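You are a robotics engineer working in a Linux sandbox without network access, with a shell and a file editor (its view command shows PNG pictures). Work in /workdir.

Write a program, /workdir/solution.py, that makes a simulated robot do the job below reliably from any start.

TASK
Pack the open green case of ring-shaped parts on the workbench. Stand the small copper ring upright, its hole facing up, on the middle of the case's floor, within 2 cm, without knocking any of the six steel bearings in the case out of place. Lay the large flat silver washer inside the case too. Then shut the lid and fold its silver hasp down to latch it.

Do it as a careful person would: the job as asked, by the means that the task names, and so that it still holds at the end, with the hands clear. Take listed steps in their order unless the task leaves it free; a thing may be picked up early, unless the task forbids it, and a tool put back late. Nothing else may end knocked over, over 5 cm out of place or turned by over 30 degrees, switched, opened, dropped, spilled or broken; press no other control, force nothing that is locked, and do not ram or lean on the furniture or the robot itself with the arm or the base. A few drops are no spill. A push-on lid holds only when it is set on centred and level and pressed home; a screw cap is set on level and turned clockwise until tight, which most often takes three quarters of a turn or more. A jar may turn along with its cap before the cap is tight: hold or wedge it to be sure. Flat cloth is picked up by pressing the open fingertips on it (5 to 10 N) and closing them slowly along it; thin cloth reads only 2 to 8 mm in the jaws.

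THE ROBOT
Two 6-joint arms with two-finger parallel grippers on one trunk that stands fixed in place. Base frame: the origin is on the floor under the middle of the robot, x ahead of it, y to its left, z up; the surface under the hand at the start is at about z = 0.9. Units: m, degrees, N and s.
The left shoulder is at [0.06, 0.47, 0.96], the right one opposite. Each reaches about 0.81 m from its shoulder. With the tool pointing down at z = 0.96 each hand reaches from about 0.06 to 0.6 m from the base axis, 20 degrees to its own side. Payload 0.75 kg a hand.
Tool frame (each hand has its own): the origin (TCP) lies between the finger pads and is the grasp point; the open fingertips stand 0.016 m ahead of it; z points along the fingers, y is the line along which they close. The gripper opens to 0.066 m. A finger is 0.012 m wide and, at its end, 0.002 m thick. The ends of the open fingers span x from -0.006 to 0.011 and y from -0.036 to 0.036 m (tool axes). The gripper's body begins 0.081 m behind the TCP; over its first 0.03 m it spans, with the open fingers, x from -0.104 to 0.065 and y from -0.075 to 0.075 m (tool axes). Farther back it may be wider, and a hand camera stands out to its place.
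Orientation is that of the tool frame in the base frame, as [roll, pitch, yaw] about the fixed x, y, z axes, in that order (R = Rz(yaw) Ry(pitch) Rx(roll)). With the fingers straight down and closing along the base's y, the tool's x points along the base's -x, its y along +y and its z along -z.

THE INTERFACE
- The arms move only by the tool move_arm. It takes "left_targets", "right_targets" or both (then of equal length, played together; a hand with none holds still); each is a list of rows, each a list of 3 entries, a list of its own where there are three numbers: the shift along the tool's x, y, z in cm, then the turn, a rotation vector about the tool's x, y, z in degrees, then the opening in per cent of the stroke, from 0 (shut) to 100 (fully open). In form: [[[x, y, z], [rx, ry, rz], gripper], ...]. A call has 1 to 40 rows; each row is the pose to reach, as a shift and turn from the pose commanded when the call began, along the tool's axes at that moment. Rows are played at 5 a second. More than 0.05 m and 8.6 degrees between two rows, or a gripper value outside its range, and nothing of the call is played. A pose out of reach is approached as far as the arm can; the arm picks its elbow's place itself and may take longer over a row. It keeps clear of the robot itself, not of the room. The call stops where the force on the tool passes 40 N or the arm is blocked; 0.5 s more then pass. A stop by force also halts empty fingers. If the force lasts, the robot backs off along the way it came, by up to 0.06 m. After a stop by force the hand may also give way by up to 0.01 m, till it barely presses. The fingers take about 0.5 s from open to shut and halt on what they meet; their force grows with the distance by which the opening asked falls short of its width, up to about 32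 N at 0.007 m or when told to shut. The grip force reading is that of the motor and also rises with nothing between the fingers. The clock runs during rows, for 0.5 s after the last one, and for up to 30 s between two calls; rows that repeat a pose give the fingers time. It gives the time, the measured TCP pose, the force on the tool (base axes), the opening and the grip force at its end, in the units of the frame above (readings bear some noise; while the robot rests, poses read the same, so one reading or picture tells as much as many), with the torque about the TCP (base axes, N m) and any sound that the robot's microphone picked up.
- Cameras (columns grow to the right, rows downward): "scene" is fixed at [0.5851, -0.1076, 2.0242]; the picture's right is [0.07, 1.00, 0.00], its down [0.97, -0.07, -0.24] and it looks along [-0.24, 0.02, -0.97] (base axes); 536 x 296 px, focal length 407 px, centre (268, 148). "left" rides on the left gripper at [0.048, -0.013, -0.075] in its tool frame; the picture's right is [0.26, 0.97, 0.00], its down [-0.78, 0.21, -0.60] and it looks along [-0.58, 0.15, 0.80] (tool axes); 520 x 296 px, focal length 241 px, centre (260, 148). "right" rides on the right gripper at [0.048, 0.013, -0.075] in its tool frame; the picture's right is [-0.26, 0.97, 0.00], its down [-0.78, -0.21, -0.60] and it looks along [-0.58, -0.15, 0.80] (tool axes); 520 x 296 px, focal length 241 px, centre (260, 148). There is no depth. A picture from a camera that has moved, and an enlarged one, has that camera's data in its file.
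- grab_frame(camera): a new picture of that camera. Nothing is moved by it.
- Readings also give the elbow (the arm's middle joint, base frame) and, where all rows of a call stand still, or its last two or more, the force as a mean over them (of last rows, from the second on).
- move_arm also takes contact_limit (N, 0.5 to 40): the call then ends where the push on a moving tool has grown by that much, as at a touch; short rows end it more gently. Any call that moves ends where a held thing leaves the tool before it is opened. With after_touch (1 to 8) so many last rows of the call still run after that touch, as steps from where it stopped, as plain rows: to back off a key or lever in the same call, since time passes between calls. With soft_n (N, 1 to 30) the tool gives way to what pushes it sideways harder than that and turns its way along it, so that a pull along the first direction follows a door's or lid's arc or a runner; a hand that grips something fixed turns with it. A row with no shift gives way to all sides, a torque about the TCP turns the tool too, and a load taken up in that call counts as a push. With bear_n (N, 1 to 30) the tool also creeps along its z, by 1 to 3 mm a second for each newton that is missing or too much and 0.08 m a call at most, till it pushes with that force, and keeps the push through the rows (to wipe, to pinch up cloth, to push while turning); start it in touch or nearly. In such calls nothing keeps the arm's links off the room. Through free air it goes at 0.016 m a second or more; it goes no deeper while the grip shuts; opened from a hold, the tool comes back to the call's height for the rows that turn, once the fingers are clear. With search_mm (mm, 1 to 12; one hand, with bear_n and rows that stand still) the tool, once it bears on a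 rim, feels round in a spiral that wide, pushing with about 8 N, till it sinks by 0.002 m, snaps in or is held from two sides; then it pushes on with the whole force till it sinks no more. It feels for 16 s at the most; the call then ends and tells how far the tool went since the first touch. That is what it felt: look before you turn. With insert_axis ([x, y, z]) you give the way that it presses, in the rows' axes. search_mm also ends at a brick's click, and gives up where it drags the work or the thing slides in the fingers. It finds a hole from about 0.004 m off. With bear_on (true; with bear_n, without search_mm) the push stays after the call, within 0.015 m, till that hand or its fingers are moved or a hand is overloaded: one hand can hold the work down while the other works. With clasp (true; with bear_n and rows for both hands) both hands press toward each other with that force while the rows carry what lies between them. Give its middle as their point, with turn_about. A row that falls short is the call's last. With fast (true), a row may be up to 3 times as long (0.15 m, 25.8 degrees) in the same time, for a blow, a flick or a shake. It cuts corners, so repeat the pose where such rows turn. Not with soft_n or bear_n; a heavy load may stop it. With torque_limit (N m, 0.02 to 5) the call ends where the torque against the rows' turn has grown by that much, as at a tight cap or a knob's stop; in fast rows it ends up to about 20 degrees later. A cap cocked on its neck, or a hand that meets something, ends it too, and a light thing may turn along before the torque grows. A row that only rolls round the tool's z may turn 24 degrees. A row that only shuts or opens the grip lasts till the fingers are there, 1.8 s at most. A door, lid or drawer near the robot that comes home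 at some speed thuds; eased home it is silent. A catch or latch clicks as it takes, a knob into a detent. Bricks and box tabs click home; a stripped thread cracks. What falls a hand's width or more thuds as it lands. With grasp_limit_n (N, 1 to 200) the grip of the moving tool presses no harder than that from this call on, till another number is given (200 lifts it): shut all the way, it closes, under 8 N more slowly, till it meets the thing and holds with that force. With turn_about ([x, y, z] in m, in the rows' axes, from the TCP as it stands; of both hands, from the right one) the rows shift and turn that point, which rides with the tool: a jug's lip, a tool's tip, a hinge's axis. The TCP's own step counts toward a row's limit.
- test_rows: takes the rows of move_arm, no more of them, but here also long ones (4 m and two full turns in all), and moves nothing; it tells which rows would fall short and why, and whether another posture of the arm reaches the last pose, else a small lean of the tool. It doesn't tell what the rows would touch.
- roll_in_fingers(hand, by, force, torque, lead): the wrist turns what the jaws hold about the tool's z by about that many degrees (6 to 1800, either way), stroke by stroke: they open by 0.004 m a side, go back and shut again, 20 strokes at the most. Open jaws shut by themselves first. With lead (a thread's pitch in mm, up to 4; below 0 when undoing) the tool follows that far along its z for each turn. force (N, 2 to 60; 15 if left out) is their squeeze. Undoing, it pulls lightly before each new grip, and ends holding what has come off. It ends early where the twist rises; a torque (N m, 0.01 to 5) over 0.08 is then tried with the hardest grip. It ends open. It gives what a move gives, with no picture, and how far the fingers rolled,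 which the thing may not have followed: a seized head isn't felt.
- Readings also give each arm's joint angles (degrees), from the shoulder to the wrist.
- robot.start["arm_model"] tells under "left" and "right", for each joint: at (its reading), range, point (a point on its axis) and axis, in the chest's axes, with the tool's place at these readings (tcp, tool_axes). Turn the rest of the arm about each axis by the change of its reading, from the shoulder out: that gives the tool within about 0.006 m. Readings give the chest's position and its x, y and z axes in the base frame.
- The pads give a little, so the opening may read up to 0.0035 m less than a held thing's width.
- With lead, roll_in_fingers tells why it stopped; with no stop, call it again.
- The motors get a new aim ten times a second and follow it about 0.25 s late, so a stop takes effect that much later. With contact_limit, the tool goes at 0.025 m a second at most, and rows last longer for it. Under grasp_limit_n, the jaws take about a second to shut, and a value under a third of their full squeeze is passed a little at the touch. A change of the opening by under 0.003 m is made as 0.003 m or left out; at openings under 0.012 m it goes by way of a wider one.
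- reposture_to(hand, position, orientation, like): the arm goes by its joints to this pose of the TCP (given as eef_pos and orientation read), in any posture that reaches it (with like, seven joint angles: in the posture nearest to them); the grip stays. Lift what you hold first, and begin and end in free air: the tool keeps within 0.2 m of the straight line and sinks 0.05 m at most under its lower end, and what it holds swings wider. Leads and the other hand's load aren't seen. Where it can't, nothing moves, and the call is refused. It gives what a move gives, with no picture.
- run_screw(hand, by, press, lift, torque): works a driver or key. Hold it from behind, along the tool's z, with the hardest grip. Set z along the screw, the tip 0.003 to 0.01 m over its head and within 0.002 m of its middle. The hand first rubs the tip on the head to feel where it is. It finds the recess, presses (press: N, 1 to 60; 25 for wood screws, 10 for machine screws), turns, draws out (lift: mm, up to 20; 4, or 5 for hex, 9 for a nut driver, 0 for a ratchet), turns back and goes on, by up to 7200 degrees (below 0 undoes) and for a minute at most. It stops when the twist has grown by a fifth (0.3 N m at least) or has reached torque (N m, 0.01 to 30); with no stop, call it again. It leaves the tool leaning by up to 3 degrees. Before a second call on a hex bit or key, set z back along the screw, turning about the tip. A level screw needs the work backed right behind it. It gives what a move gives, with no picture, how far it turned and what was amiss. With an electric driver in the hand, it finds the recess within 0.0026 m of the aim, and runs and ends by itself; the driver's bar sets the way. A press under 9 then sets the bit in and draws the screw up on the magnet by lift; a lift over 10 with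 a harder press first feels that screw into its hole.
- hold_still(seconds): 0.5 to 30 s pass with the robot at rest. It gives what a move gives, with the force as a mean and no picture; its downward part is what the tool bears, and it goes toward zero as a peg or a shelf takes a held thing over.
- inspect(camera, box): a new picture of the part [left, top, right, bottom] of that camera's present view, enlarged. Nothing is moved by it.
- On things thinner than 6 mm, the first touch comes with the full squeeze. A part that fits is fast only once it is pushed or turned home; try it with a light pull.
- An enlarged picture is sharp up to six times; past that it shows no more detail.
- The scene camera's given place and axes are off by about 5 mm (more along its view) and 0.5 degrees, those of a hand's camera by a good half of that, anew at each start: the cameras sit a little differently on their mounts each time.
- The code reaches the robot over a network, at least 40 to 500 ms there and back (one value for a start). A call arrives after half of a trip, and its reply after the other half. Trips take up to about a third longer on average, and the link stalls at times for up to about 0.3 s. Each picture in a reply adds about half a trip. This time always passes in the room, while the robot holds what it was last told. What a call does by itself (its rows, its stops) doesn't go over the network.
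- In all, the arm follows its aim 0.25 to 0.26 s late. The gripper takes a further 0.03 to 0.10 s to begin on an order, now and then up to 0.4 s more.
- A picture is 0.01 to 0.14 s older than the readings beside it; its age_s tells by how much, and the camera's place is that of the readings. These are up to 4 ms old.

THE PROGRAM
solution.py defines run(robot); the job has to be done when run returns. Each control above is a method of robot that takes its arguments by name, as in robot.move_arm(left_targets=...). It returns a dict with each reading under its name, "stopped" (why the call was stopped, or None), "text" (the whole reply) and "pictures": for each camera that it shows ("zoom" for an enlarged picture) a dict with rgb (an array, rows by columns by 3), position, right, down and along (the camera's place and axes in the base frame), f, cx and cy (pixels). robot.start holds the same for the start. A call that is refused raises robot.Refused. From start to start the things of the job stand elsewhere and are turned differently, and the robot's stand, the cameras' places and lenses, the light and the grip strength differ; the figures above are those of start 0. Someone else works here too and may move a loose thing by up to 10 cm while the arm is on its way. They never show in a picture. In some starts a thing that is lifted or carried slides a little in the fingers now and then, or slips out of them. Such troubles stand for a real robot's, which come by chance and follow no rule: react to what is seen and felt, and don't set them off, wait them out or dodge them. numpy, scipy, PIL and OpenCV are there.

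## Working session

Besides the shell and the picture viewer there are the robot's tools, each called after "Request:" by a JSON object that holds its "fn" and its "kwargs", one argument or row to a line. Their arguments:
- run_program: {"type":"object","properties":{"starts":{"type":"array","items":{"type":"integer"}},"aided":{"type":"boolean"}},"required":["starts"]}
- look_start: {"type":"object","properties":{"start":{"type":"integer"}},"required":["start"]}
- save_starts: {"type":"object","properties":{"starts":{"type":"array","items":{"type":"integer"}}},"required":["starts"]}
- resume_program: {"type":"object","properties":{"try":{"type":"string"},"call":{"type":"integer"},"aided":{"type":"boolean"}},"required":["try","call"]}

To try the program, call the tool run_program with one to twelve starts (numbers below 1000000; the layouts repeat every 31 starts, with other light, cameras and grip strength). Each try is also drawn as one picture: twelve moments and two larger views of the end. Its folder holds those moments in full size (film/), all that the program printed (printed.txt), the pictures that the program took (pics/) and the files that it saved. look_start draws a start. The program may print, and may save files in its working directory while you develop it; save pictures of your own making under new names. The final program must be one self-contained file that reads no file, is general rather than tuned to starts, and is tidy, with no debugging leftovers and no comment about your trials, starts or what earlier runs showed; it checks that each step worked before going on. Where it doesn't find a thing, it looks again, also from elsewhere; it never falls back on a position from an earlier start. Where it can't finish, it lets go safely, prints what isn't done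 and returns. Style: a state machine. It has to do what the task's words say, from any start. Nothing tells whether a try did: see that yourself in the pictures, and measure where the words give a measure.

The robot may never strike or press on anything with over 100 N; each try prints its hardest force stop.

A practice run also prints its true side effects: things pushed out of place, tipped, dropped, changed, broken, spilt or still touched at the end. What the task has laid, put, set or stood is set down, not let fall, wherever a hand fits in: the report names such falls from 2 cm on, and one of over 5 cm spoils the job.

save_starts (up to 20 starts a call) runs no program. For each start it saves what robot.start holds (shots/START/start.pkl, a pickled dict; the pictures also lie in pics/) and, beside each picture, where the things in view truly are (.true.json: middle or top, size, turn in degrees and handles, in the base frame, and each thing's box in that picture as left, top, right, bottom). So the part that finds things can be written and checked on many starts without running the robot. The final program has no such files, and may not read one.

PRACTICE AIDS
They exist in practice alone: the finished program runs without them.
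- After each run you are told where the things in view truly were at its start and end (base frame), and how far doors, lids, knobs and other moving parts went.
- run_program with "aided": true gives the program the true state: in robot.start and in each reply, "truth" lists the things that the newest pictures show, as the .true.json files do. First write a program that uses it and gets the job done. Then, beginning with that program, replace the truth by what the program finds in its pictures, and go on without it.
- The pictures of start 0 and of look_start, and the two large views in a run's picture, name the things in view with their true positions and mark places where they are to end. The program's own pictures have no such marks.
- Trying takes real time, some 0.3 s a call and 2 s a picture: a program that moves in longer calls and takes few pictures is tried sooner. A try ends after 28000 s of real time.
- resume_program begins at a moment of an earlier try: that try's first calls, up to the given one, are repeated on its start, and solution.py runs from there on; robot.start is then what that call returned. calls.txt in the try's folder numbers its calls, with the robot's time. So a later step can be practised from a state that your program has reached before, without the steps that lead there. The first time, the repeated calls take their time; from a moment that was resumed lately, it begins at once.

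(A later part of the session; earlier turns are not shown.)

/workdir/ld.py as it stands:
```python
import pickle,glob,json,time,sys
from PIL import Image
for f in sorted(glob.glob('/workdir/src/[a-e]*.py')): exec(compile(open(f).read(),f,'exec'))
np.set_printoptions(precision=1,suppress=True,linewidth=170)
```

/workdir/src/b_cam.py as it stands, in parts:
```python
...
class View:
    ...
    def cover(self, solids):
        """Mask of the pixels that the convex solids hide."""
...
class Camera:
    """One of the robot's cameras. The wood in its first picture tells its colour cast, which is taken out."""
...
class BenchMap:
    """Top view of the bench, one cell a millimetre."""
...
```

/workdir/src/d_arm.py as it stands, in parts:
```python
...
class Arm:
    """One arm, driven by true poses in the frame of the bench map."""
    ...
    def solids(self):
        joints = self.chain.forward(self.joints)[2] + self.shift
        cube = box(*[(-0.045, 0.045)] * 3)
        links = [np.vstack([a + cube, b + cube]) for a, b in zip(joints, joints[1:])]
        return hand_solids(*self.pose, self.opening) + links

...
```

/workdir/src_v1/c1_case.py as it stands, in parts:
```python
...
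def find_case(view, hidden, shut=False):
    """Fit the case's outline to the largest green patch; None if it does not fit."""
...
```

Request:
{"fn": "run_program", "kwargs": {
  "starts": [1001,10010,44721,654321,73205,51,79,80],
  "aided": true
}}

```text
start 1001: the program ran to its end; ended at 161 s after 105 calls; force stops 0; side effects: none; picture: runs/040_start1001/film.png
truly, at the start (base frame, m): copper ferrule middle [0.343, -0.239, 0.908], turned 24.0 degrees; bearing case top [0.45, 0.05, 0.905], turned -90.0 degrees; ball bearing middle [0.485, 0.05, 0.908], turned -95.0 degrees; fender washer middle [0.32, 0.357, 0.901], turned 2.0 degrees; bearing case lid middle [0.57, 0.049, 1.027], turned to 110.0 degrees (shut 0.0, open 110.0); bearing case hasp middle [0.606, 0.05, 1.125], turned to 80.0 degrees (shut 0.0, open 80.0); brass knob middle [0.4, -0.28, 0.913], turned 0.0 degrees; moisture meter switch middle [0.577, 0.421, 0.93], slid to -0.0 (shut 0.0, open 0.012); moisture meter middle [0.569, 0.468, 0.913], turned 100.0 degrees; cordless driver chuck middle [0.63, 0.276, 1.094], turned to -0.0 degrees (shut 0.0, open 360.0); walnut serving board middle [0.63, -0.56, 0.91], turned 90.0 degrees; south top bench drawer middle [0.479, -0.435, 0.77], slid to -0.0 (shut 0.0, open 0.38); bar clamp middle [0.6, 0.759, 0.912], turned 0.0 degrees; north top bench drawer middle [0.479, 0.545, 0.77], slid to 0.0 (shut 0.0, open 0.38); ball bearing middle [0.41, 0.13, 0.908], turned -93.0 degrees; shelf beam middle [0.62, -0.27, 0.93], turned 90.0 degrees
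truly, at the end (base frame, m): bearing case lid middle [0.45, 0.052, 0.954], turned to -0.0 degrees (shut 0.0, open 110.0); bearing case hasp middle [0.362, 0.052, 0.94], turned to 0.1 degrees (shut 0.0, open 80.0); brass knob middle [0.4, -0.28, 0.913], turned 0.0 degrees; moisture meter switch middle [0.577, 0.421, 0.93], slid to -0.0 (shut 0.0, open 0.012); moisture meter middle [0.569, 0.468, 0.913], turned 100.0 degrees
truly, parts that move: bearing case lid turns from 0 (shut) to 110 (open) degrees: 110 at the start, -0 to 110 on the way, -0 at the end; bearing case hasp turns from 0 (shut) to 80 (open) degrees: 80 at the start, -0 to 80 on the way, 0.1 at the end; moisture meter switch slides from 0 (shut) to 12 (open) mm: -0 at the start, -0 to -0 on the way, -0 at the end; cordless driver chuck turns from 0 (shut) to 360 (open) degrees: -0 at the start, -0 to -0 on the way, -0 at the end; south top bench drawer slides from 0 (shut) to 380 (open) mm: -0 at the start, -0 to -0 on the way, -0 at the end; north top bench drawer slides from 0 (shut) to 380 (open) mm: 0 at the start, 0 to 0 on the way, 0 at the end; centre top bench drawer slides from 0 (shut) to 380 (open) mm: 0 at the start, 0 to 0 on the way, 0 at the end; old nail slides from 0 (shut) to 25 (open) mm: 16 at the start, 16 to 16 on the way, 16 at the end
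Done: the ring and the washer are in the case, the lid is shut and the hasp is latched.

start 10010: the program ran to its end; ended at 171 s after 109 calls; force stops 0; side effects: none; picture: runs/040_start10010/film.png
truly, at the start (base frame, m): copper ferrule middle [0.418, -0.232, 0.908], turned 139.0 degrees; bearing case top [0.45, 0.05, 0.905], turned -90.0 degrees; ball bearing middle [0.41, 0.05, 0.908], turned -87.0 degrees; ball bearing middle [0.485, 0.05, 0.908], turned -95.0 degrees; fender washer middle [0.38, 0.401, 0.901], turned -170.0 degrees; bearing case lid middle [0.57, 0.049, 1.027], turned to 110.0 degrees (shut 0.0, open 110.0); bearing case hasp middle [0.606, 0.05, 1.125], turned to 80.0 degrees (shut 0.0, open 80.0); brass knob middle [0.4, -0.28, 0.913], turned 0.0 degrees; moisture meter switch middle [0.577, 0.421, 0.93], slid to -0.0 (shut 0.0, open 0.012); moisture meter middle [0.569, 0.468, 0.913], turned 100.0 degrees; started nail middle [0.62, -0.35, 0.975], slid to 0.0 (shut 0.0, open 0.025); cordless driver chuck middle [0.63, 0.276, 1.094], turned to -0.0 degrees (shut 0.0, open 360.0); walnut serving board middle [0.63, -0.56, 0.91], turned 90.0 degrees; bar clamp middle [0.6, 0.759, 0.912], turned 0.0 degrees; ball bearing middle [0.41, 0.13, 0.908], turned -93.0 degrees; shelf beam middle [0.62, -0.27, 0.93], turned 90.0 degrees
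truly, at the end (base frame, m): bearing case lid middle [0.451, 0.05, 0.954], turned to -0.0 degrees (shut 0.0, open 110.0); bearing case hasp middle [0.363, 0.051, 0.94], turned to -0.0 degrees (shut 0.0, open 80.0); brass knob middle [0.4, -0.28, 0.913], turned 0.0 degrees; moisture meter switch middle [0.577, 0.421, 0.93], slid to -0.0 (shut 0.0, open 0.012); moisture meter middle [0.569, 0.468, 0.913], turned 100.0 degrees
truly, parts that move: bearing case lid turns from 0 (shut) to 110 (open) degrees: 110 at the start, -0 to 110 on the way, -0 at the end; bearing case hasp turns from 0 (shut) to 80 (open) degrees: 80 at the start, -0 to 80 on the way, -0 at the end; moisture meter switch slides from 0 (shut) to 12 (open) mm: -0 at the start, -0 to -0 on the way, -0 at the end; started nail slides from 0 (shut) to 25 (open) mm: 0 at the start, 0 to 0 on the way, 0 at the end; cordless driver chuck turns from 0 (shut) to 360 (open) degrees: -0 at the start, -0 to -0 on the way, -0 at the end; old nail slides from 0 (shut) to 25 (open) mm: 16 at the start, 16 to 16 on the way, 16 at the end; first hinge screw slides from 0 (shut) to 16 (open) mm: 0 at the start, 0 to 0 on the way, 0 at the end
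Done: the ring and the washer are in the case, the lid is shut and the hasp is latched.

start 44721: the program ran to its end; ended at 203 s after 124 calls; force stops 0; side effects: none; picture: runs/040_start44721/film.png
truly, at the start (base frame, m): copper ferrule middle [0.36, -0.217, 0.908], turned -121.0 degrees; bearing case top [0.45, 0.1, 0.905], turned -90.0 degrees; ball bearing middle [0.41, 0.1, 0.908], turned -87.0 degrees; fender washer middle [0.507, 0.389, 0.901], turned 83.0 degrees; bearing case lid middle [0.57, 0.099, 1.027], turned to 110.0 degrees (shut 0.0, open 110.0); bearing case hasp middle [0.606, 0.1, 1.125], turned to 80.0 degrees (shut 0.0, open 80.0); brass knob middle [0.4, -0.23, 0.913], turned 0.0 degrees; moisture meter switch middle [0.577, 0.471, 0.93], slid to -0.0 (shut 0.0, open 0.012); cordless driver chuck middle [0.63, 0.326, 1.094], turned to -0.0 degrees (shut 0.0, open 360.0); moisture meter middle [0.569, 0.518, 0.913], turned 100.0 degrees; ball bearing middle [0.41, 0.18, 0.908], turned -93.0 degrees; walnut serving board middle [0.63, -0.51, 0.91], turned 90.0 degrees; ball bearing middle [0.485, 0.18, 0.908], turned -95.0 degrees; cordless driver trigger middle [0.684, 0.316, 1.051], slid to -0.0 (shut 0.0, open 0.008); south top bench drawer middle [0.479, -0.385, 0.77], slid to -0.0 (shut 0.0, open 0.38); north top bench drawer middle [0.479, 0.595, 0.77], slid to 0.0 (shut 0.0, open 0.38)
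truly, at the end (base frame, m): bearing case lid middle [0.451, 0.101, 0.954], turned to -0.0 degrees (shut 0.0, open 110.0); bearing case hasp middle [0.363, 0.102, 0.94], turned to -0.0 degrees (shut 0.0, open 80.0); brass knob middle [0.4, -0.23, 0.913], turned 0.0 degrees; moisture meter switch middle [0.577, 0.471, 0.93], slid to -0.0 (shut 0.0, open 0.012); moisture meter middle [0.569, 0.518, 0.913], turned 100.0 degrees; cordless driver chuck middle [0.63, 0.326, 1.094], turned to -0.0 degrees (shut 0.0, open 360.0)
truly, parts that move: bearing case lid turns from 0 (shut) to 110 (open) degrees: 110 at the start, -0 to 110 on the way, -0 at the end; bearing case hasp turns from 0 (shut) to 80 (open) degrees: 80 at the start, -0 to 80 on the way, -0 at the end; moisture meter switch slides from 0 (shut) to 12 (open) mm: -0 at the start, -0 to -0 on the way, -0 at the end; cordless driver chuck turns from 0 (shut) to 360 (open) degrees: -0 at the start, -0 to -0 on the way, -0 at the end; cordless driver trigger slides from 0 (shut) to 8 (open) mm: -0 at the start, -0 to -0 on the way, -0 at the end; south top bench drawer slides from 0 (shut) to 380 (open) mm: -0 at the start, -0 to -0 on the way, -0 at the end; north top bench drawer slides from 0 (shut) to 380 (open) mm: 0 at the start, 0 to 0 on the way, 0 at the end; centre top bench drawer slides from 0 (shut) to 380 (open) mm: 0 at the start, 0 to 0 on the way, 0 at the end
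Done: the ring and the washer are in the case, the lid is shut and the hasp is latched.

start 654321: the program ran to its end; ended at 204 s after 122 calls; force stops 0; side effects: none; picture: runs/040_start654321/film.png
truly, at the start (base frame, m): bearing case top [0.45, 0.15, 0.905], turned -90.0 degrees; ball bearing middle [0.41, 0.15, 0.908], turned -87.0 degrees; ball bearing middle [0.485, 0.15, 0.908], turned -95.0 degrees; fender washer middle [0.339, 0.331, 0.901], turned 44.0 degrees; bearing case lid middle [0.57, 0.149, 1.027], turned to 110.0 degrees (shut 0.0, open 110.0); bearing case hasp middle [0.606, 0.15, 1.125], turned to 80.0 degrees (shut 0.0, open 80.0); cordless driver chuck middle [0.63, 0.376, 1.094], turned to -0.0 degrees (shut 0.0, open 360.0); moisture meter switch middle [0.577, 0.521, 0.93], slid to -0.0 (shut 0.0, open 0.012); ball bearing middle [0.41, 0.23, 0.908], turned -93.0 degrees; moisture meter middle [0.569, 0.568, 0.913], turned 100.0 degrees; ball bearing middle [0.485, 0.23, 0.908], turned -95.0 degrees; brass knob middle [0.4, -0.18, 0.913], turned 0.0 degrees; cordless driver trigger middle [0.684, 0.366, 1.051], slid to -0.0 (shut 0.0, open 0.008); walnut serving board middle [0.63, -0.46, 0.91], turned 90.0 degrees; bearing case middle [0.45, 0.15, 0.924], turned -90.0 degrees; cordless driver middle [0.72, 0.36, 1.035], turned 170.0 degrees
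truly, at the end (base frame, m): bearing case lid middle [0.453, 0.148, 0.954], turned to -0.0 degrees (shut 0.0, open 110.0); bearing case hasp middle [0.365, 0.151, 0.94], turned to -0.0 degrees (shut 0.0, open 80.0); brass knob middle [0.4, -0.18, 0.913], turned 0.0 degrees; cordless driver chuck middle [0.63, 0.376, 1.094], turned to -0.0 degrees (shut 0.0, open 360.0); moisture meter middle [0.569, 0.568, 0.913], turned 100.0 degrees
truly, parts that move: bearing case lid turns from 0 (shut) to 110 (open) degrees: 110 at the start, -0 to 110 on the way, -0 at the end; bearing case hasp turns from 0 (shut) to 80 (open) degrees: 80 at the start, -0 to 80 on the way, -0 at the end; cordless driver chuck turns from 0 (shut) to 360 (open) degrees: -0 at the start, -0 to -0 on the way, -0 at the end; moisture meter switch slides from 0 (shut) to 12 (open) mm: -0 at the start, -0 to -0 on the way, -0 at the end; cordless driver trigger slides from 0 (shut) to 8 (open) mm: -0 at the start, -0 to -0 on the way, -0 at the end; centre top bench drawer slides from 0 (shut) to 380 (open) mm: 0 at the start, 0 to 0 on the way, 0 at the end; north top bench drawer slides from 0 (shut) to 380 (open) mm: 0 at the start, 0 to 0 on the way, 0 at the end; started nail slides from 0 (shut) to 25 (open) mm: 0 at the start, 0 to 0 on the way, 0 at the end
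Done: the ring and the washer are in the case, the lid is shut and the hasp is latched.

start 73205: the program ran to its end; ended at 275 s after 156 calls; force stops 0; side effects: none; picture: runs/040_start73205/film.png
truly, at the start (base frame, m): copper ferrule middle [0.314, -0.258, 0.908], turned 85.0 degrees; bearing case top [0.45, 0.05, 0.905], turned -90.0 degrees; ball bearing middle [0.41, 0.05, 0.908], turned -87.0 degrees; ball bearing middle [0.485, 0.05, 0.908], turned -95.0 degrees; fender washer middle [0.349, 0.347, 0.901], turned 177.0 degrees; bearing case lid middle [0.57, 0.049, 1.027], turned to 110.0 degrees (shut 0.0, open 110.0); bearing case hasp middle [0.606, 0.05, 1.125], turned to 80.0 degrees (shut 0.0, open 80.0); brass knob middle [0.4, -0.28, 0.913], turned 0.0 degrees; moisture meter switch middle [0.577, 0.421, 0.93], slid to -0.0 (shut 0.0, open 0.012); moisture meter middle [0.569, 0.468, 0.913], turned 100.0 degrees; started nail middle [0.62, -0.35, 0.975], slid to 0.0 (shut 0.0, open 0.025); cordless driver chuck middle [0.63, 0.276, 1.094], turned to -0.0 degrees (shut 0.0, open 360.0); walnut serving board middle [0.63, -0.56, 0.91], turned 90.0 degrees; bar clamp middle [0.6, 0.759, 0.912], turned 0.0 degrees; ball bearing middle [0.41, 0.13, 0.908], turned -93.0 degrees; shelf beam middle [0.62, -0.27, 0.93], turned 90.0 degrees
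truly, at the end (base frame, m): bearing case lid middle [0.449, 0.052, 0.954], turned to -0.0 degrees (shut 0.0, open 110.0); bearing case hasp middle [0.361, 0.052, 0.94], turned to -0.0 degrees (shut 0.0, open 80.0); brass knob middle [0.4, -0.28, 0.913], turned 0.0 degrees; moisture meter middle [0.569, 0.468, 0.913], turned 100.0 degrees; moisture meter switch middle [0.577, 0.421, 0.93], slid to -0.0 (shut 0.0, open 0.012)
truly, parts that move: bearing case lid turns from 0 (shut) to 110 (open) degrees: 110 at the start, -0 to 110 on the way, -0 at the end; bearing case hasp turns from 0 (shut) to 80 (open) degrees: 80 at the start, -0 to 80 on the way, -0 at the end; moisture meter switch slides from 0 (shut) to 12 (open) mm: -0 at the start, -0 to -0 on the way, -0 at the end; started nail slides from 0 (shut) to 25 (open) mm: 0 at the start, 0 to 0 on the way, 0 at the end; cordless driver chuck turns from 0 (shut) to 360 (open) degrees: -0 at the start, -0 to -0 on the way, -0 at the end; cordless driver trigger slides from 0 (shut) to 8 (open) mm: -0 at the start, -0 to -0 on the way, -0 at the end; cordless driver direction switch slides from 0 (shut) to 8 (open) mm: 0 at the start, 0 to 0 on the way, 0 at the end; old nail slides from 0 (shut) to 25 (open) mm: 16 at the start, 16 to 16 on the way, 16 at the end
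Done: the ring and the washer are in the case, the lid is shut and the hasp is latched.

start 51: the program ran to its end; ended at 170 s after 110 calls; force stops 0; side effects: none; picture: runs/040_start51/film.png
truly, at the start (base frame, m): copper ferrule middle [0.345, -0.286, 0.908], turned 99.0 degrees; bearing case top [0.45, 0.05, 0.905], turned -90.0 degrees; ball bearing middle [0.41, 0.05, 0.908], turned -87.0 degrees; ball bearing middle [0.485, 0.05, 0.908], turned -95.0 degrees; fender washer middle [0.42, 0.219, 0.901], turned 22.0 degrees; bearing case lid middle [0.57, 0.049, 1.027], turned to 110.0 degrees (shut 0.0, open 110.0); bearing case hasp middle [0.606, 0.05, 1.125], turned to 80.0 degrees (shut 0.0, open 80.0); brass knob middle [0.4, -0.28, 0.913], turned 0.0 degrees; moisture meter switch middle [0.577, 0.421, 0.93], slid to -0.0 (shut 0.0, open 0.012); moisture meter middle [0.569, 0.468, 0.913], turned 100.0 degrees; started nail middle [0.62, -0.35, 0.975], slid to 0.0 (shut 0.0, open 0.025); cordless driver chuck middle [0.63, 0.276, 1.094], turned to -0.0 degrees (shut 0.0, open 360.0); walnut serving board middle [0.63, -0.56, 0.91], turned 90.0 degrees; south top bench drawer middle [0.479, -0.435, 0.77], slid to -0.0 (shut 0.0, open 0.38); bar clamp middle [0.6, 0.759, 0.912], turned 0.0 degrees; ball bearing middle [0.41, 0.13, 0.908], turned -93.0 degrees
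truly, at the end (base frame, m): bearing case lid middle [0.452, 0.052, 0.954], turned to -0.0 degrees (shut 0.0, open 110.0); bearing case hasp middle [0.363, 0.053, 0.94], turned to -0.0 degrees (shut 0.0, open 80.0); brass knob middle [0.4, -0.28, 0.913], turned 0.0 degrees; moisture meter switch middle [0.577, 0.421, 0.93], slid to -0.0 (shut 0.0, open 0.012); moisture meter middle [0.569, 0.468, 0.913], turned 100.0 degrees
truly, parts that move: bearing case lid turns from 0 (shut) to 110 (open) degrees: 110 at the start, -0 to 110 on the way, -0 at the end; bearing case hasp turns from 0 (shut) to 80 (open) degrees: 80 at the start, -0 to 80 on the way, -0 at the end; moisture meter switch slides from 0 (shut) to 12 (open) mm: -0 at the start, -0 to -0 on the way, -0 at the end; started nail slides from 0 (shut) to 25 (open) mm: 0 at the start, 0 to 0 on the way, 0 at the end; cordless driver chuck turns from 0 (shut) to 360 (open) degrees: -0 at the start, -0 to -0 on the way, -0 at the end; south top bench drawer slides from 0 (shut) to 380 (open) mm: -0 at the start, -0 to -0 on the way, -0 at the end; centre top bench drawer slides from 0 (shut) to 380 (open) mm: 0 at the start, 0 to 0 on the way, 0 at the end; cordless driver direction switch slides from 0 (shut) to 8 (open) mm: 0 at the start, 0 to 0 on the way, 0 at the end
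Done: the ring and the washer are in the case, the lid is shut and the hasp is latched.

start 79: the program ran to its end; ended at 231 s after 137 calls; force stops 0; side effects: none; picture: runs/040_start79/film.png
truly, at the start (base frame, m): copper ferrule middle [0.511, -0.35, 0.908], turned 58.0 degrees; bearing case top [0.45, -0.05, 0.905], turned -90.0 degrees; ball bearing middle [0.41, -0.05, 0.908], turned -87.0 degrees; ball bearing middle [0.485, -0.05, 0.908], turned -95.0 degrees; fender washer middle [0.496, 0.253, 0.901], turned 20.0 degrees; bearing case lid middle [0.57, -0.051, 1.027], turned to 110.0 degrees (shut 0.0, open 110.0); bearing case hasp middle [0.606, -0.05, 1.125], turned to 80.0 degrees (shut 0.0, open 80.0); brass knob middle [0.4, -0.38, 0.913], turned 0.0 degrees; started nail middle [0.62, -0.45, 0.975], slid to 0.0 (shut 0.0, open 0.025); bar clamp middle [0.6, 0.659, 0.912], turned 0.0 degrees; moisture meter middle [0.569, 0.368, 0.913], turned 100.0 degrees; bar clamp jaw middle [0.555, 0.656, 0.912], slid to -0.0 (shut 0.0, open 0.16); shelf beam middle [0.62, -0.37, 0.93], turned 90.0 degrees; bar clamp pad middle [0.547, 0.69, 0.912], slid to 0.0 (shut 0.0, open 0.024); north top bench drawer middle [0.479, 0.445, 0.77], slid to 0.0 (shut 0.0, open 0.38); south top bench drawer middle [0.479, -0.535, 0.77], slid to -0.0 (shut 0.0, open 0.38)
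truly, at the end (base frame, m): bearing case lid middle [0.454, -0.047, 0.954], turned to -0.0 degrees (shut 0.0, open 110.0); bearing case hasp middle [0.366, -0.046, 0.94], turned to -0.0 degrees (shut 0.0, open 80.0); brass knob middle [0.4, -0.38, 0.913], turned 0.0 degrees; bar clamp middle [0.6, 0.659, 0.912], turned 0.0 degrees
truly, parts that move: bearing case lid turns from 0 (shut) to 110 (open) degrees: 110 at the start, -0 to 110 on the way, -0 at the end; bearing case hasp turns from 0 (shut) to 80 (open) degrees: 80 at the start, -0 to 80 on the way, -0 at the end; started nail slides from 0 (shut) to 25 (open) mm: 0 at the start, 0 to 0 on the way, 0 at the end; bar clamp jaw slides from 0 (shut) to 160 (open) mm: -0 at the start, -0 to -0 on the way, -0 at the end; bar clamp pad slides from 0 (shut) to 24 (open) mm: 0 at the start, 0 to 0 on the way, 0 at the end; north top bench drawer slides from 0 (shut) to 380 (open) mm: 0 at the start, 0 to 0 on the way, 0 at the end; south top bench drawer slides from 0 (shut) to 380 (open) mm: -0 at the start, -0 to -0 on the way, -0 at the end; moisture meter switch slides from 0 (shut) to 12 (open) mm: -0 at the start, -0 to -0 on the way, -0 at the end
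Done: the ring and the washer are in the case, the lid is shut and the hasp is latched.

start 80: the program ran to its end; ended at 242 s after 121 calls; force stops 0; side effects: none; picture: runs/040_start80/film.png
truly, at the start (base frame, m): bearing case top [0.45, 0.1, 0.905], turned -90.0 degrees; ball bearing middle [0.41, 0.1, 0.908], turned -87.0 degrees; ball bearing middle [0.485, 0.1, 0.908], turned -95.0 degrees; fender washer middle [0.539, 0.393, 0.901], turned 54.0 degrees; bearing case lid middle [0.57, 0.099, 1.027], turned to 110.0 degrees (shut 0.0, open 110.0); bearing case hasp middle [0.606, 0.1, 1.125], turned to 80.0 degrees (shut 0.0, open 80.0); moisture meter switch middle [0.577, 0.471, 0.93], slid to -0.0 (shut 0.0, open 0.012); brass knob middle [0.4, -0.23, 0.913], turned 0.0 degrees; cordless driver chuck middle [0.63, 0.326, 1.094], turned to -0.0 degrees (shut 0.0, open 360.0); moisture meter middle [0.569, 0.518, 0.913], turned 100.0 degrees; ball bearing middle [0.41, 0.18, 0.908], turned -93.0 degrees; walnut serving board middle [0.63, -0.51, 0.91], turned 90.0 degrees; ball bearing middle [0.485, 0.18, 0.908], turned -95.0 degrees; cordless driver trigger middle [0.684, 0.316, 1.051], slid to -0.0 (shut 0.0, open 0.008); cordless driver direction switch middle [0.691, 0.319, 1.07], slid to 0.0 (shut 0.0, open 0.008); north top bench drawer middle [0.479, 0.595, 0.77], slid to 0.0 (shut 0.0, open 0.38)
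truly, at the end (base frame, m): bearing case lid middle [0.449, 0.101, 0.954], turned to -0.0 degrees (shut 0.0, open 110.0); bearing case hasp middle [0.361, 0.102, 0.94], turned to -0.0 degrees (shut 0.0, open 80.0); brass knob middle [0.4, -0.23, 0.913], turned 0.0 degrees; moisture meter switch middle [0.577, 0.471, 0.93], slid to -0.0 (shut 0.0, open 0.012); moisture meter middle [0.569, 0.518, 0.913], turned 100.0 degrees; cordless driver chuck middle [0.63, 0.326, 1.094], turned to -0.0 degrees (shut 0.0, open 360.0)
truly, parts that move: bearing case lid turns from 0 (shut) to 110 (open) degrees: 110 at the start, -0 to 110 on the way, -0 at the end; bearing case hasp turns from 0 (shut) to 80 (open) degrees: 80 at the start, -0 to 80 on the way, -0 at the end; moisture meter switch slides from 0 (shut) to 12 (open) mm: -0 at the start, -0 to -0 on the way, -0 at the end; cordless driver chuck turns from 0 (shut) to 360 (open) degrees: -0 at the start, -0 to -0 on the way, -0 at the end; cordless driver trigger slides from 0 (shut) to 8 (open) mm: -0 at the start, -0 to -0 on the way, -0 at the end; cordless driver direction switch slides from 0 (shut) to 8 (open) mm: 0 at the start, 0 to 0 on the way, 0 at the end; north top bench drawer slides from 0 (shut) to 380 (open) mm: 0 at the start, 0 to 0 on the way, 0 at the end; started nail slides from 0 (shut) to 25 (open) mm: 0 at the start, 0 to 0 on the way, 0 at the end
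Done: the ring and the washer are in the case, the lid is shut and the hasp is latched.
```

```bash
cd /workdir && python sm.py 040; ls runs | tail -30; python t_var.py 2>&1 | head -40
```

```text
040_start1001 t161 plans 2 slip 0 miss 0 stops 0 nolook 1 moved 0 lid 1 strokes 2 R 1,2 z913 t0 W 0,47 z906 t0 bear 1 case [1. 2. 0.] hasp 0.1 | ok
040_start10010 t171 plans 2 slip 0 miss 0 stops 0 nolook 0 moved 0 lid 1 strokes 2 R 2,1 z913 t0 W 0,48 z906 t0 bear 1 case [2. 1. 0.] hasp -0.0 | ok
040_start44721 t203 plans 3 slip 0 miss 0 stops 0 nolook 1 moved 0 lid 1 strokes 2 R 3,-1 z913 t0 W 0,41 z906 t0 bear 1 case [2. 2. 0.] hasp -0.0 | ok
040_start51 t170 plans 2 slip 0 miss 0 stops 0 nolook 1 moved 0 lid 1 strokes 2 R -1,-3 z913 t0 W 2,49 z906 t0 bear 1 case [2. 3. 0.] hasp -0.0 | ok
040_start654321 t204 plans 3 slip 0 miss 0 stops 0 nolook 1 moved 0 lid 1 strokes 2 R 4,3 z913 t0 W 0,51 z906 t0 bear 1 case [ 4. -1. -1.] hasp -0.0 | ok
040_start73205 t275 plans 3 slip 0 miss 0 stops 0 nolook 5 moved 0 lid 1 strokes 2 R 2,5 z913 t0 W -5,58 z906 t0 bear 1 case [0. 3. 0.] hasp -0.0 | ok
040_start79 t231 plans 3 slip 1 miss 0 stops 0 nolook 0 moved 0 lid 1 strokes 3 R 2,-1 z913 t0 W 3,43 z906 t0 bear 1 case [5. 4. 0.] hasp -0.0 | ok
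040_start80 t242 plans 3 slip 0 miss 0 stops 0 nolook 1 moved 0 lid 1 strokes 2 R 3,2 z913 t0 W -3,44 z906 t0 bear 1 case [0. 2. 0.] hasp -0.0 | ok
033_start14
033_start20
033_start3
034_start1
034_start12
034_start185
034_start27
034_start29
035_start1001
035_start10010
035_start11011
035_start12012
035_start2002
035_start3003
035_start4004
035_start5005
035_start6006
035_start7007
035_start8008
035_start9009
036_start1001
036_start10010
040_start1001
040_start10010
040_start44721
040_start51
040_start654321
040_start73205
040_start79
040_start80
0-90
[[0.01 0.09 4.42 0.89 0.   0.12 4.4  0.67 0.06 0.22 4.66 0.56]
 [0.09 0.2  4.93 1.67 0.09 0.19 4.95 1.11 0.12 0.29 4.87 1.  ]
 [0.16 0.31 5.24 2.89 0.14 0.24 5.19 1.78 0.23 0.35 5.27 1.78]]
[[ -0.16  -0.89   1.37 334.   240.9   -0.    -0.     0.96   0.3    0.47   1.16]
 [  0.73   0.35   2.11 406.6  240.9    0.     0.     0.96   0.3    0.47   1.16]]
200-999
[[0.05 0.12 4.77 1.   0.04 0.14 4.73 0.67 0.07 0.24 4.72 0.67]
 [0.08 0.19 4.97 1.89 0.09 0.19 4.93 1.11 0.13 0.29 4.91 1.11]
 [0.14 0.27 5.16 2.22 0.17 0.25 5.18 1.56 0.16 0.33 5.09 1.67]]
[[  0.04  -0.6    1.8  334.5  240.9   -0.    -0.     0.96   0.3    0.47   1.16]
 [  0.66   0.19   2.1  406.6  240.9    0.     0.     0.96   0.3    0.47   1.16]]
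1e3-1e5
[[ 0.03  0.05  4.78  1.33 -0.03  0.1   4.81  0.67  0.03  0.24  4.76  0.56]
 [ 0.08  0.19  4.96  1.78  0.09  0.18  4.98  1.11  0.12  0.28  4.9   1.  ]
 [ 0.14  0.24  5.24  2.33  0.13  0.23  5.1   1.67  0.16  0.32  5.22  1.89]]
[[ -0.07  -0.89   1.38 337.4  240.9   -0.    -0.     0.96   0.3    0.47   1.16]
 [  0.67   0.2    2.07 406.6  240.9    0.     0.     0.96   0.3    0.47   1.16]]
>1e5
[[0.05 0.1  4.84 1.11 0.04 0.13 4.79 0.67 0.09 0.24 4.76 0.56]
 [0.1  0.19 4.99 1.83 0.08 0.18 4.96 1.17 0.12 0.29 4.95 0.94]
 [0.15 0.27 5.14 2.56 0.15 0.25 5.21 1.78 0.22 0.38 5.23 1.56]]
[[  0.03  -1.21   1.4  312.7  240.9   -0.    -0.     0.96   0.3    0.47   1.16]
 [  0.64   0.86   2.1  406.6  240.9    0.     0.     0.96   0.3    0.47   1.16]]
51 left [0.05 0.19 4.4  1.  ]
80 scene [0.15 0.21 4.42 1.11]
44721 left [-0.03  0.1   5.01  1.67]
79 right [0.23 0.32 5.07 1.  ]
654321 right [0.22 0.38 4.96 1.44]
73205 scene [0.05 0.05 5.24 1.89]
41 right [0.09 0.27 5.27 1.11]
60 left [0.   0.16 4.86 1.56]
27182 right [0.03 0.24 5.   0.89]
199999 right [0.16 0.33 5.23 1.  ]
40 right [0.14 0.28 5.23 1.33]
46 scene [0.14 0.31 4.97 1.56]
```

```bash
cd /workdir && cat > t_all.py <<'E'
from ld import *
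class R: pass
rows=[]
for d in sorted(glob.glob('shots/*'),key=lambda s:int(s[6:])):
    s=pickle.load(open(d+'/start.pkl','rb')); r=R(); r.start=s
    cam=Camera(r,'scene'); v=cam.first
    arms=[Arm(r,side,BenchMap()) for side in('left','right')]
    hid=v.cover(arms[0].solids()+arms[1].solids())
    c=find_case(v,hid)
    tj=glob.glob(d+'/pics/*scene*.true.json')
    tr=json.load(open(tj[0])) if tj else None
    top=None
    if tr is not None:
        L=tr if isinstance(tr,list) else tr.get('things',tr.get('truth'))
        top=[t for t in L if t['name']=='bearing case']
        top=np.array((top[0].get('top') or top[0]['centre'])[:2]) if top else None
    err=None if c is None or top is None else (c.middle[:2]-top)*1000
    rows.append((int(d[6:]),v.pos,v.f,c,err,[a.mount_known for a in arms]))
    if c is None or (err is not None and np.linalg.norm(err)>30) or abs(c.lid-110)>8 or abs(c.yaw)>4 or v.pos[2]<1.7 or abs(v.pos[1])>0.65 or not all(rows[-1][5]):
        print(d[6:],v.pos*100,round(v.f),None if c is None else (round(c.yaw,1),round(c.lid,1)),err,rows[-1][5])
print(len(rows),sum(r[3] is None for r in rows))
E
python t_all.py
```

```text
14 [ 43.8 -67.4 176. ] 371 (np.float64(-0.4), np.float64(106.8)) [-1. -4.] [True, True]
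22 [ 44.2   2.7 205. ] 378 (np.float64(0.1), np.float64(108.8)) [  5.2 -10.4] [True, False]
45 [-15.7 -57.1 166.6] 348 (np.float64(-2.4), np.float64(105.7)) [ 1.4 -2.4] [True, True]
76 [ 40.8 -89.1 136.8] 364 (np.float64(-0.7), np.float64(109.2)) [ 3.1 18. ] [True, True]
90 [ 63.1  25.6 199.2] 407 (np.float64(1.0), np.float64(108.5)) [ -3.  -15.5] [False, True]
1517 [ 63.  -10.2 201.1] 407 (np.float64(0.4), np.float64(108.4)) [2.6 5.6] [False, True]
3777 [ -6.7 -61.7 167.9] 337 (np.float64(-0.2), np.float64(110.2)) [15.3 11.4] [True, True]
73205 [ 34.5 -88.9 138.3] 361 (np.float64(-1.4), np.float64(110.2)) [ -4.8 -11.8] [True, True]
91093 [ 52.5  16.5 202.8] 385 (np.float64(0.4), np.float64(108.7)) [2.5 0.1] [False, True]
100003 [ 54.7 -66.4 176.5] 330 (np.float64(-0.7), np.float64(108.7)) [-11.6   3.1] [False, True]
123456 [  52.9 -120.7  149.5] 407 (np.float64(-1.6), np.float64(106.9)) [12.9 -1.7] [True, True]
161803 [ 55.   85.7 140.3] 313 None None [True, True]
345678 [  4.5 -13.2 200.5] 354 (np.float64(-0.4), np.float64(107.1)) [-3.5  3.5] [False, True]
151 1
```

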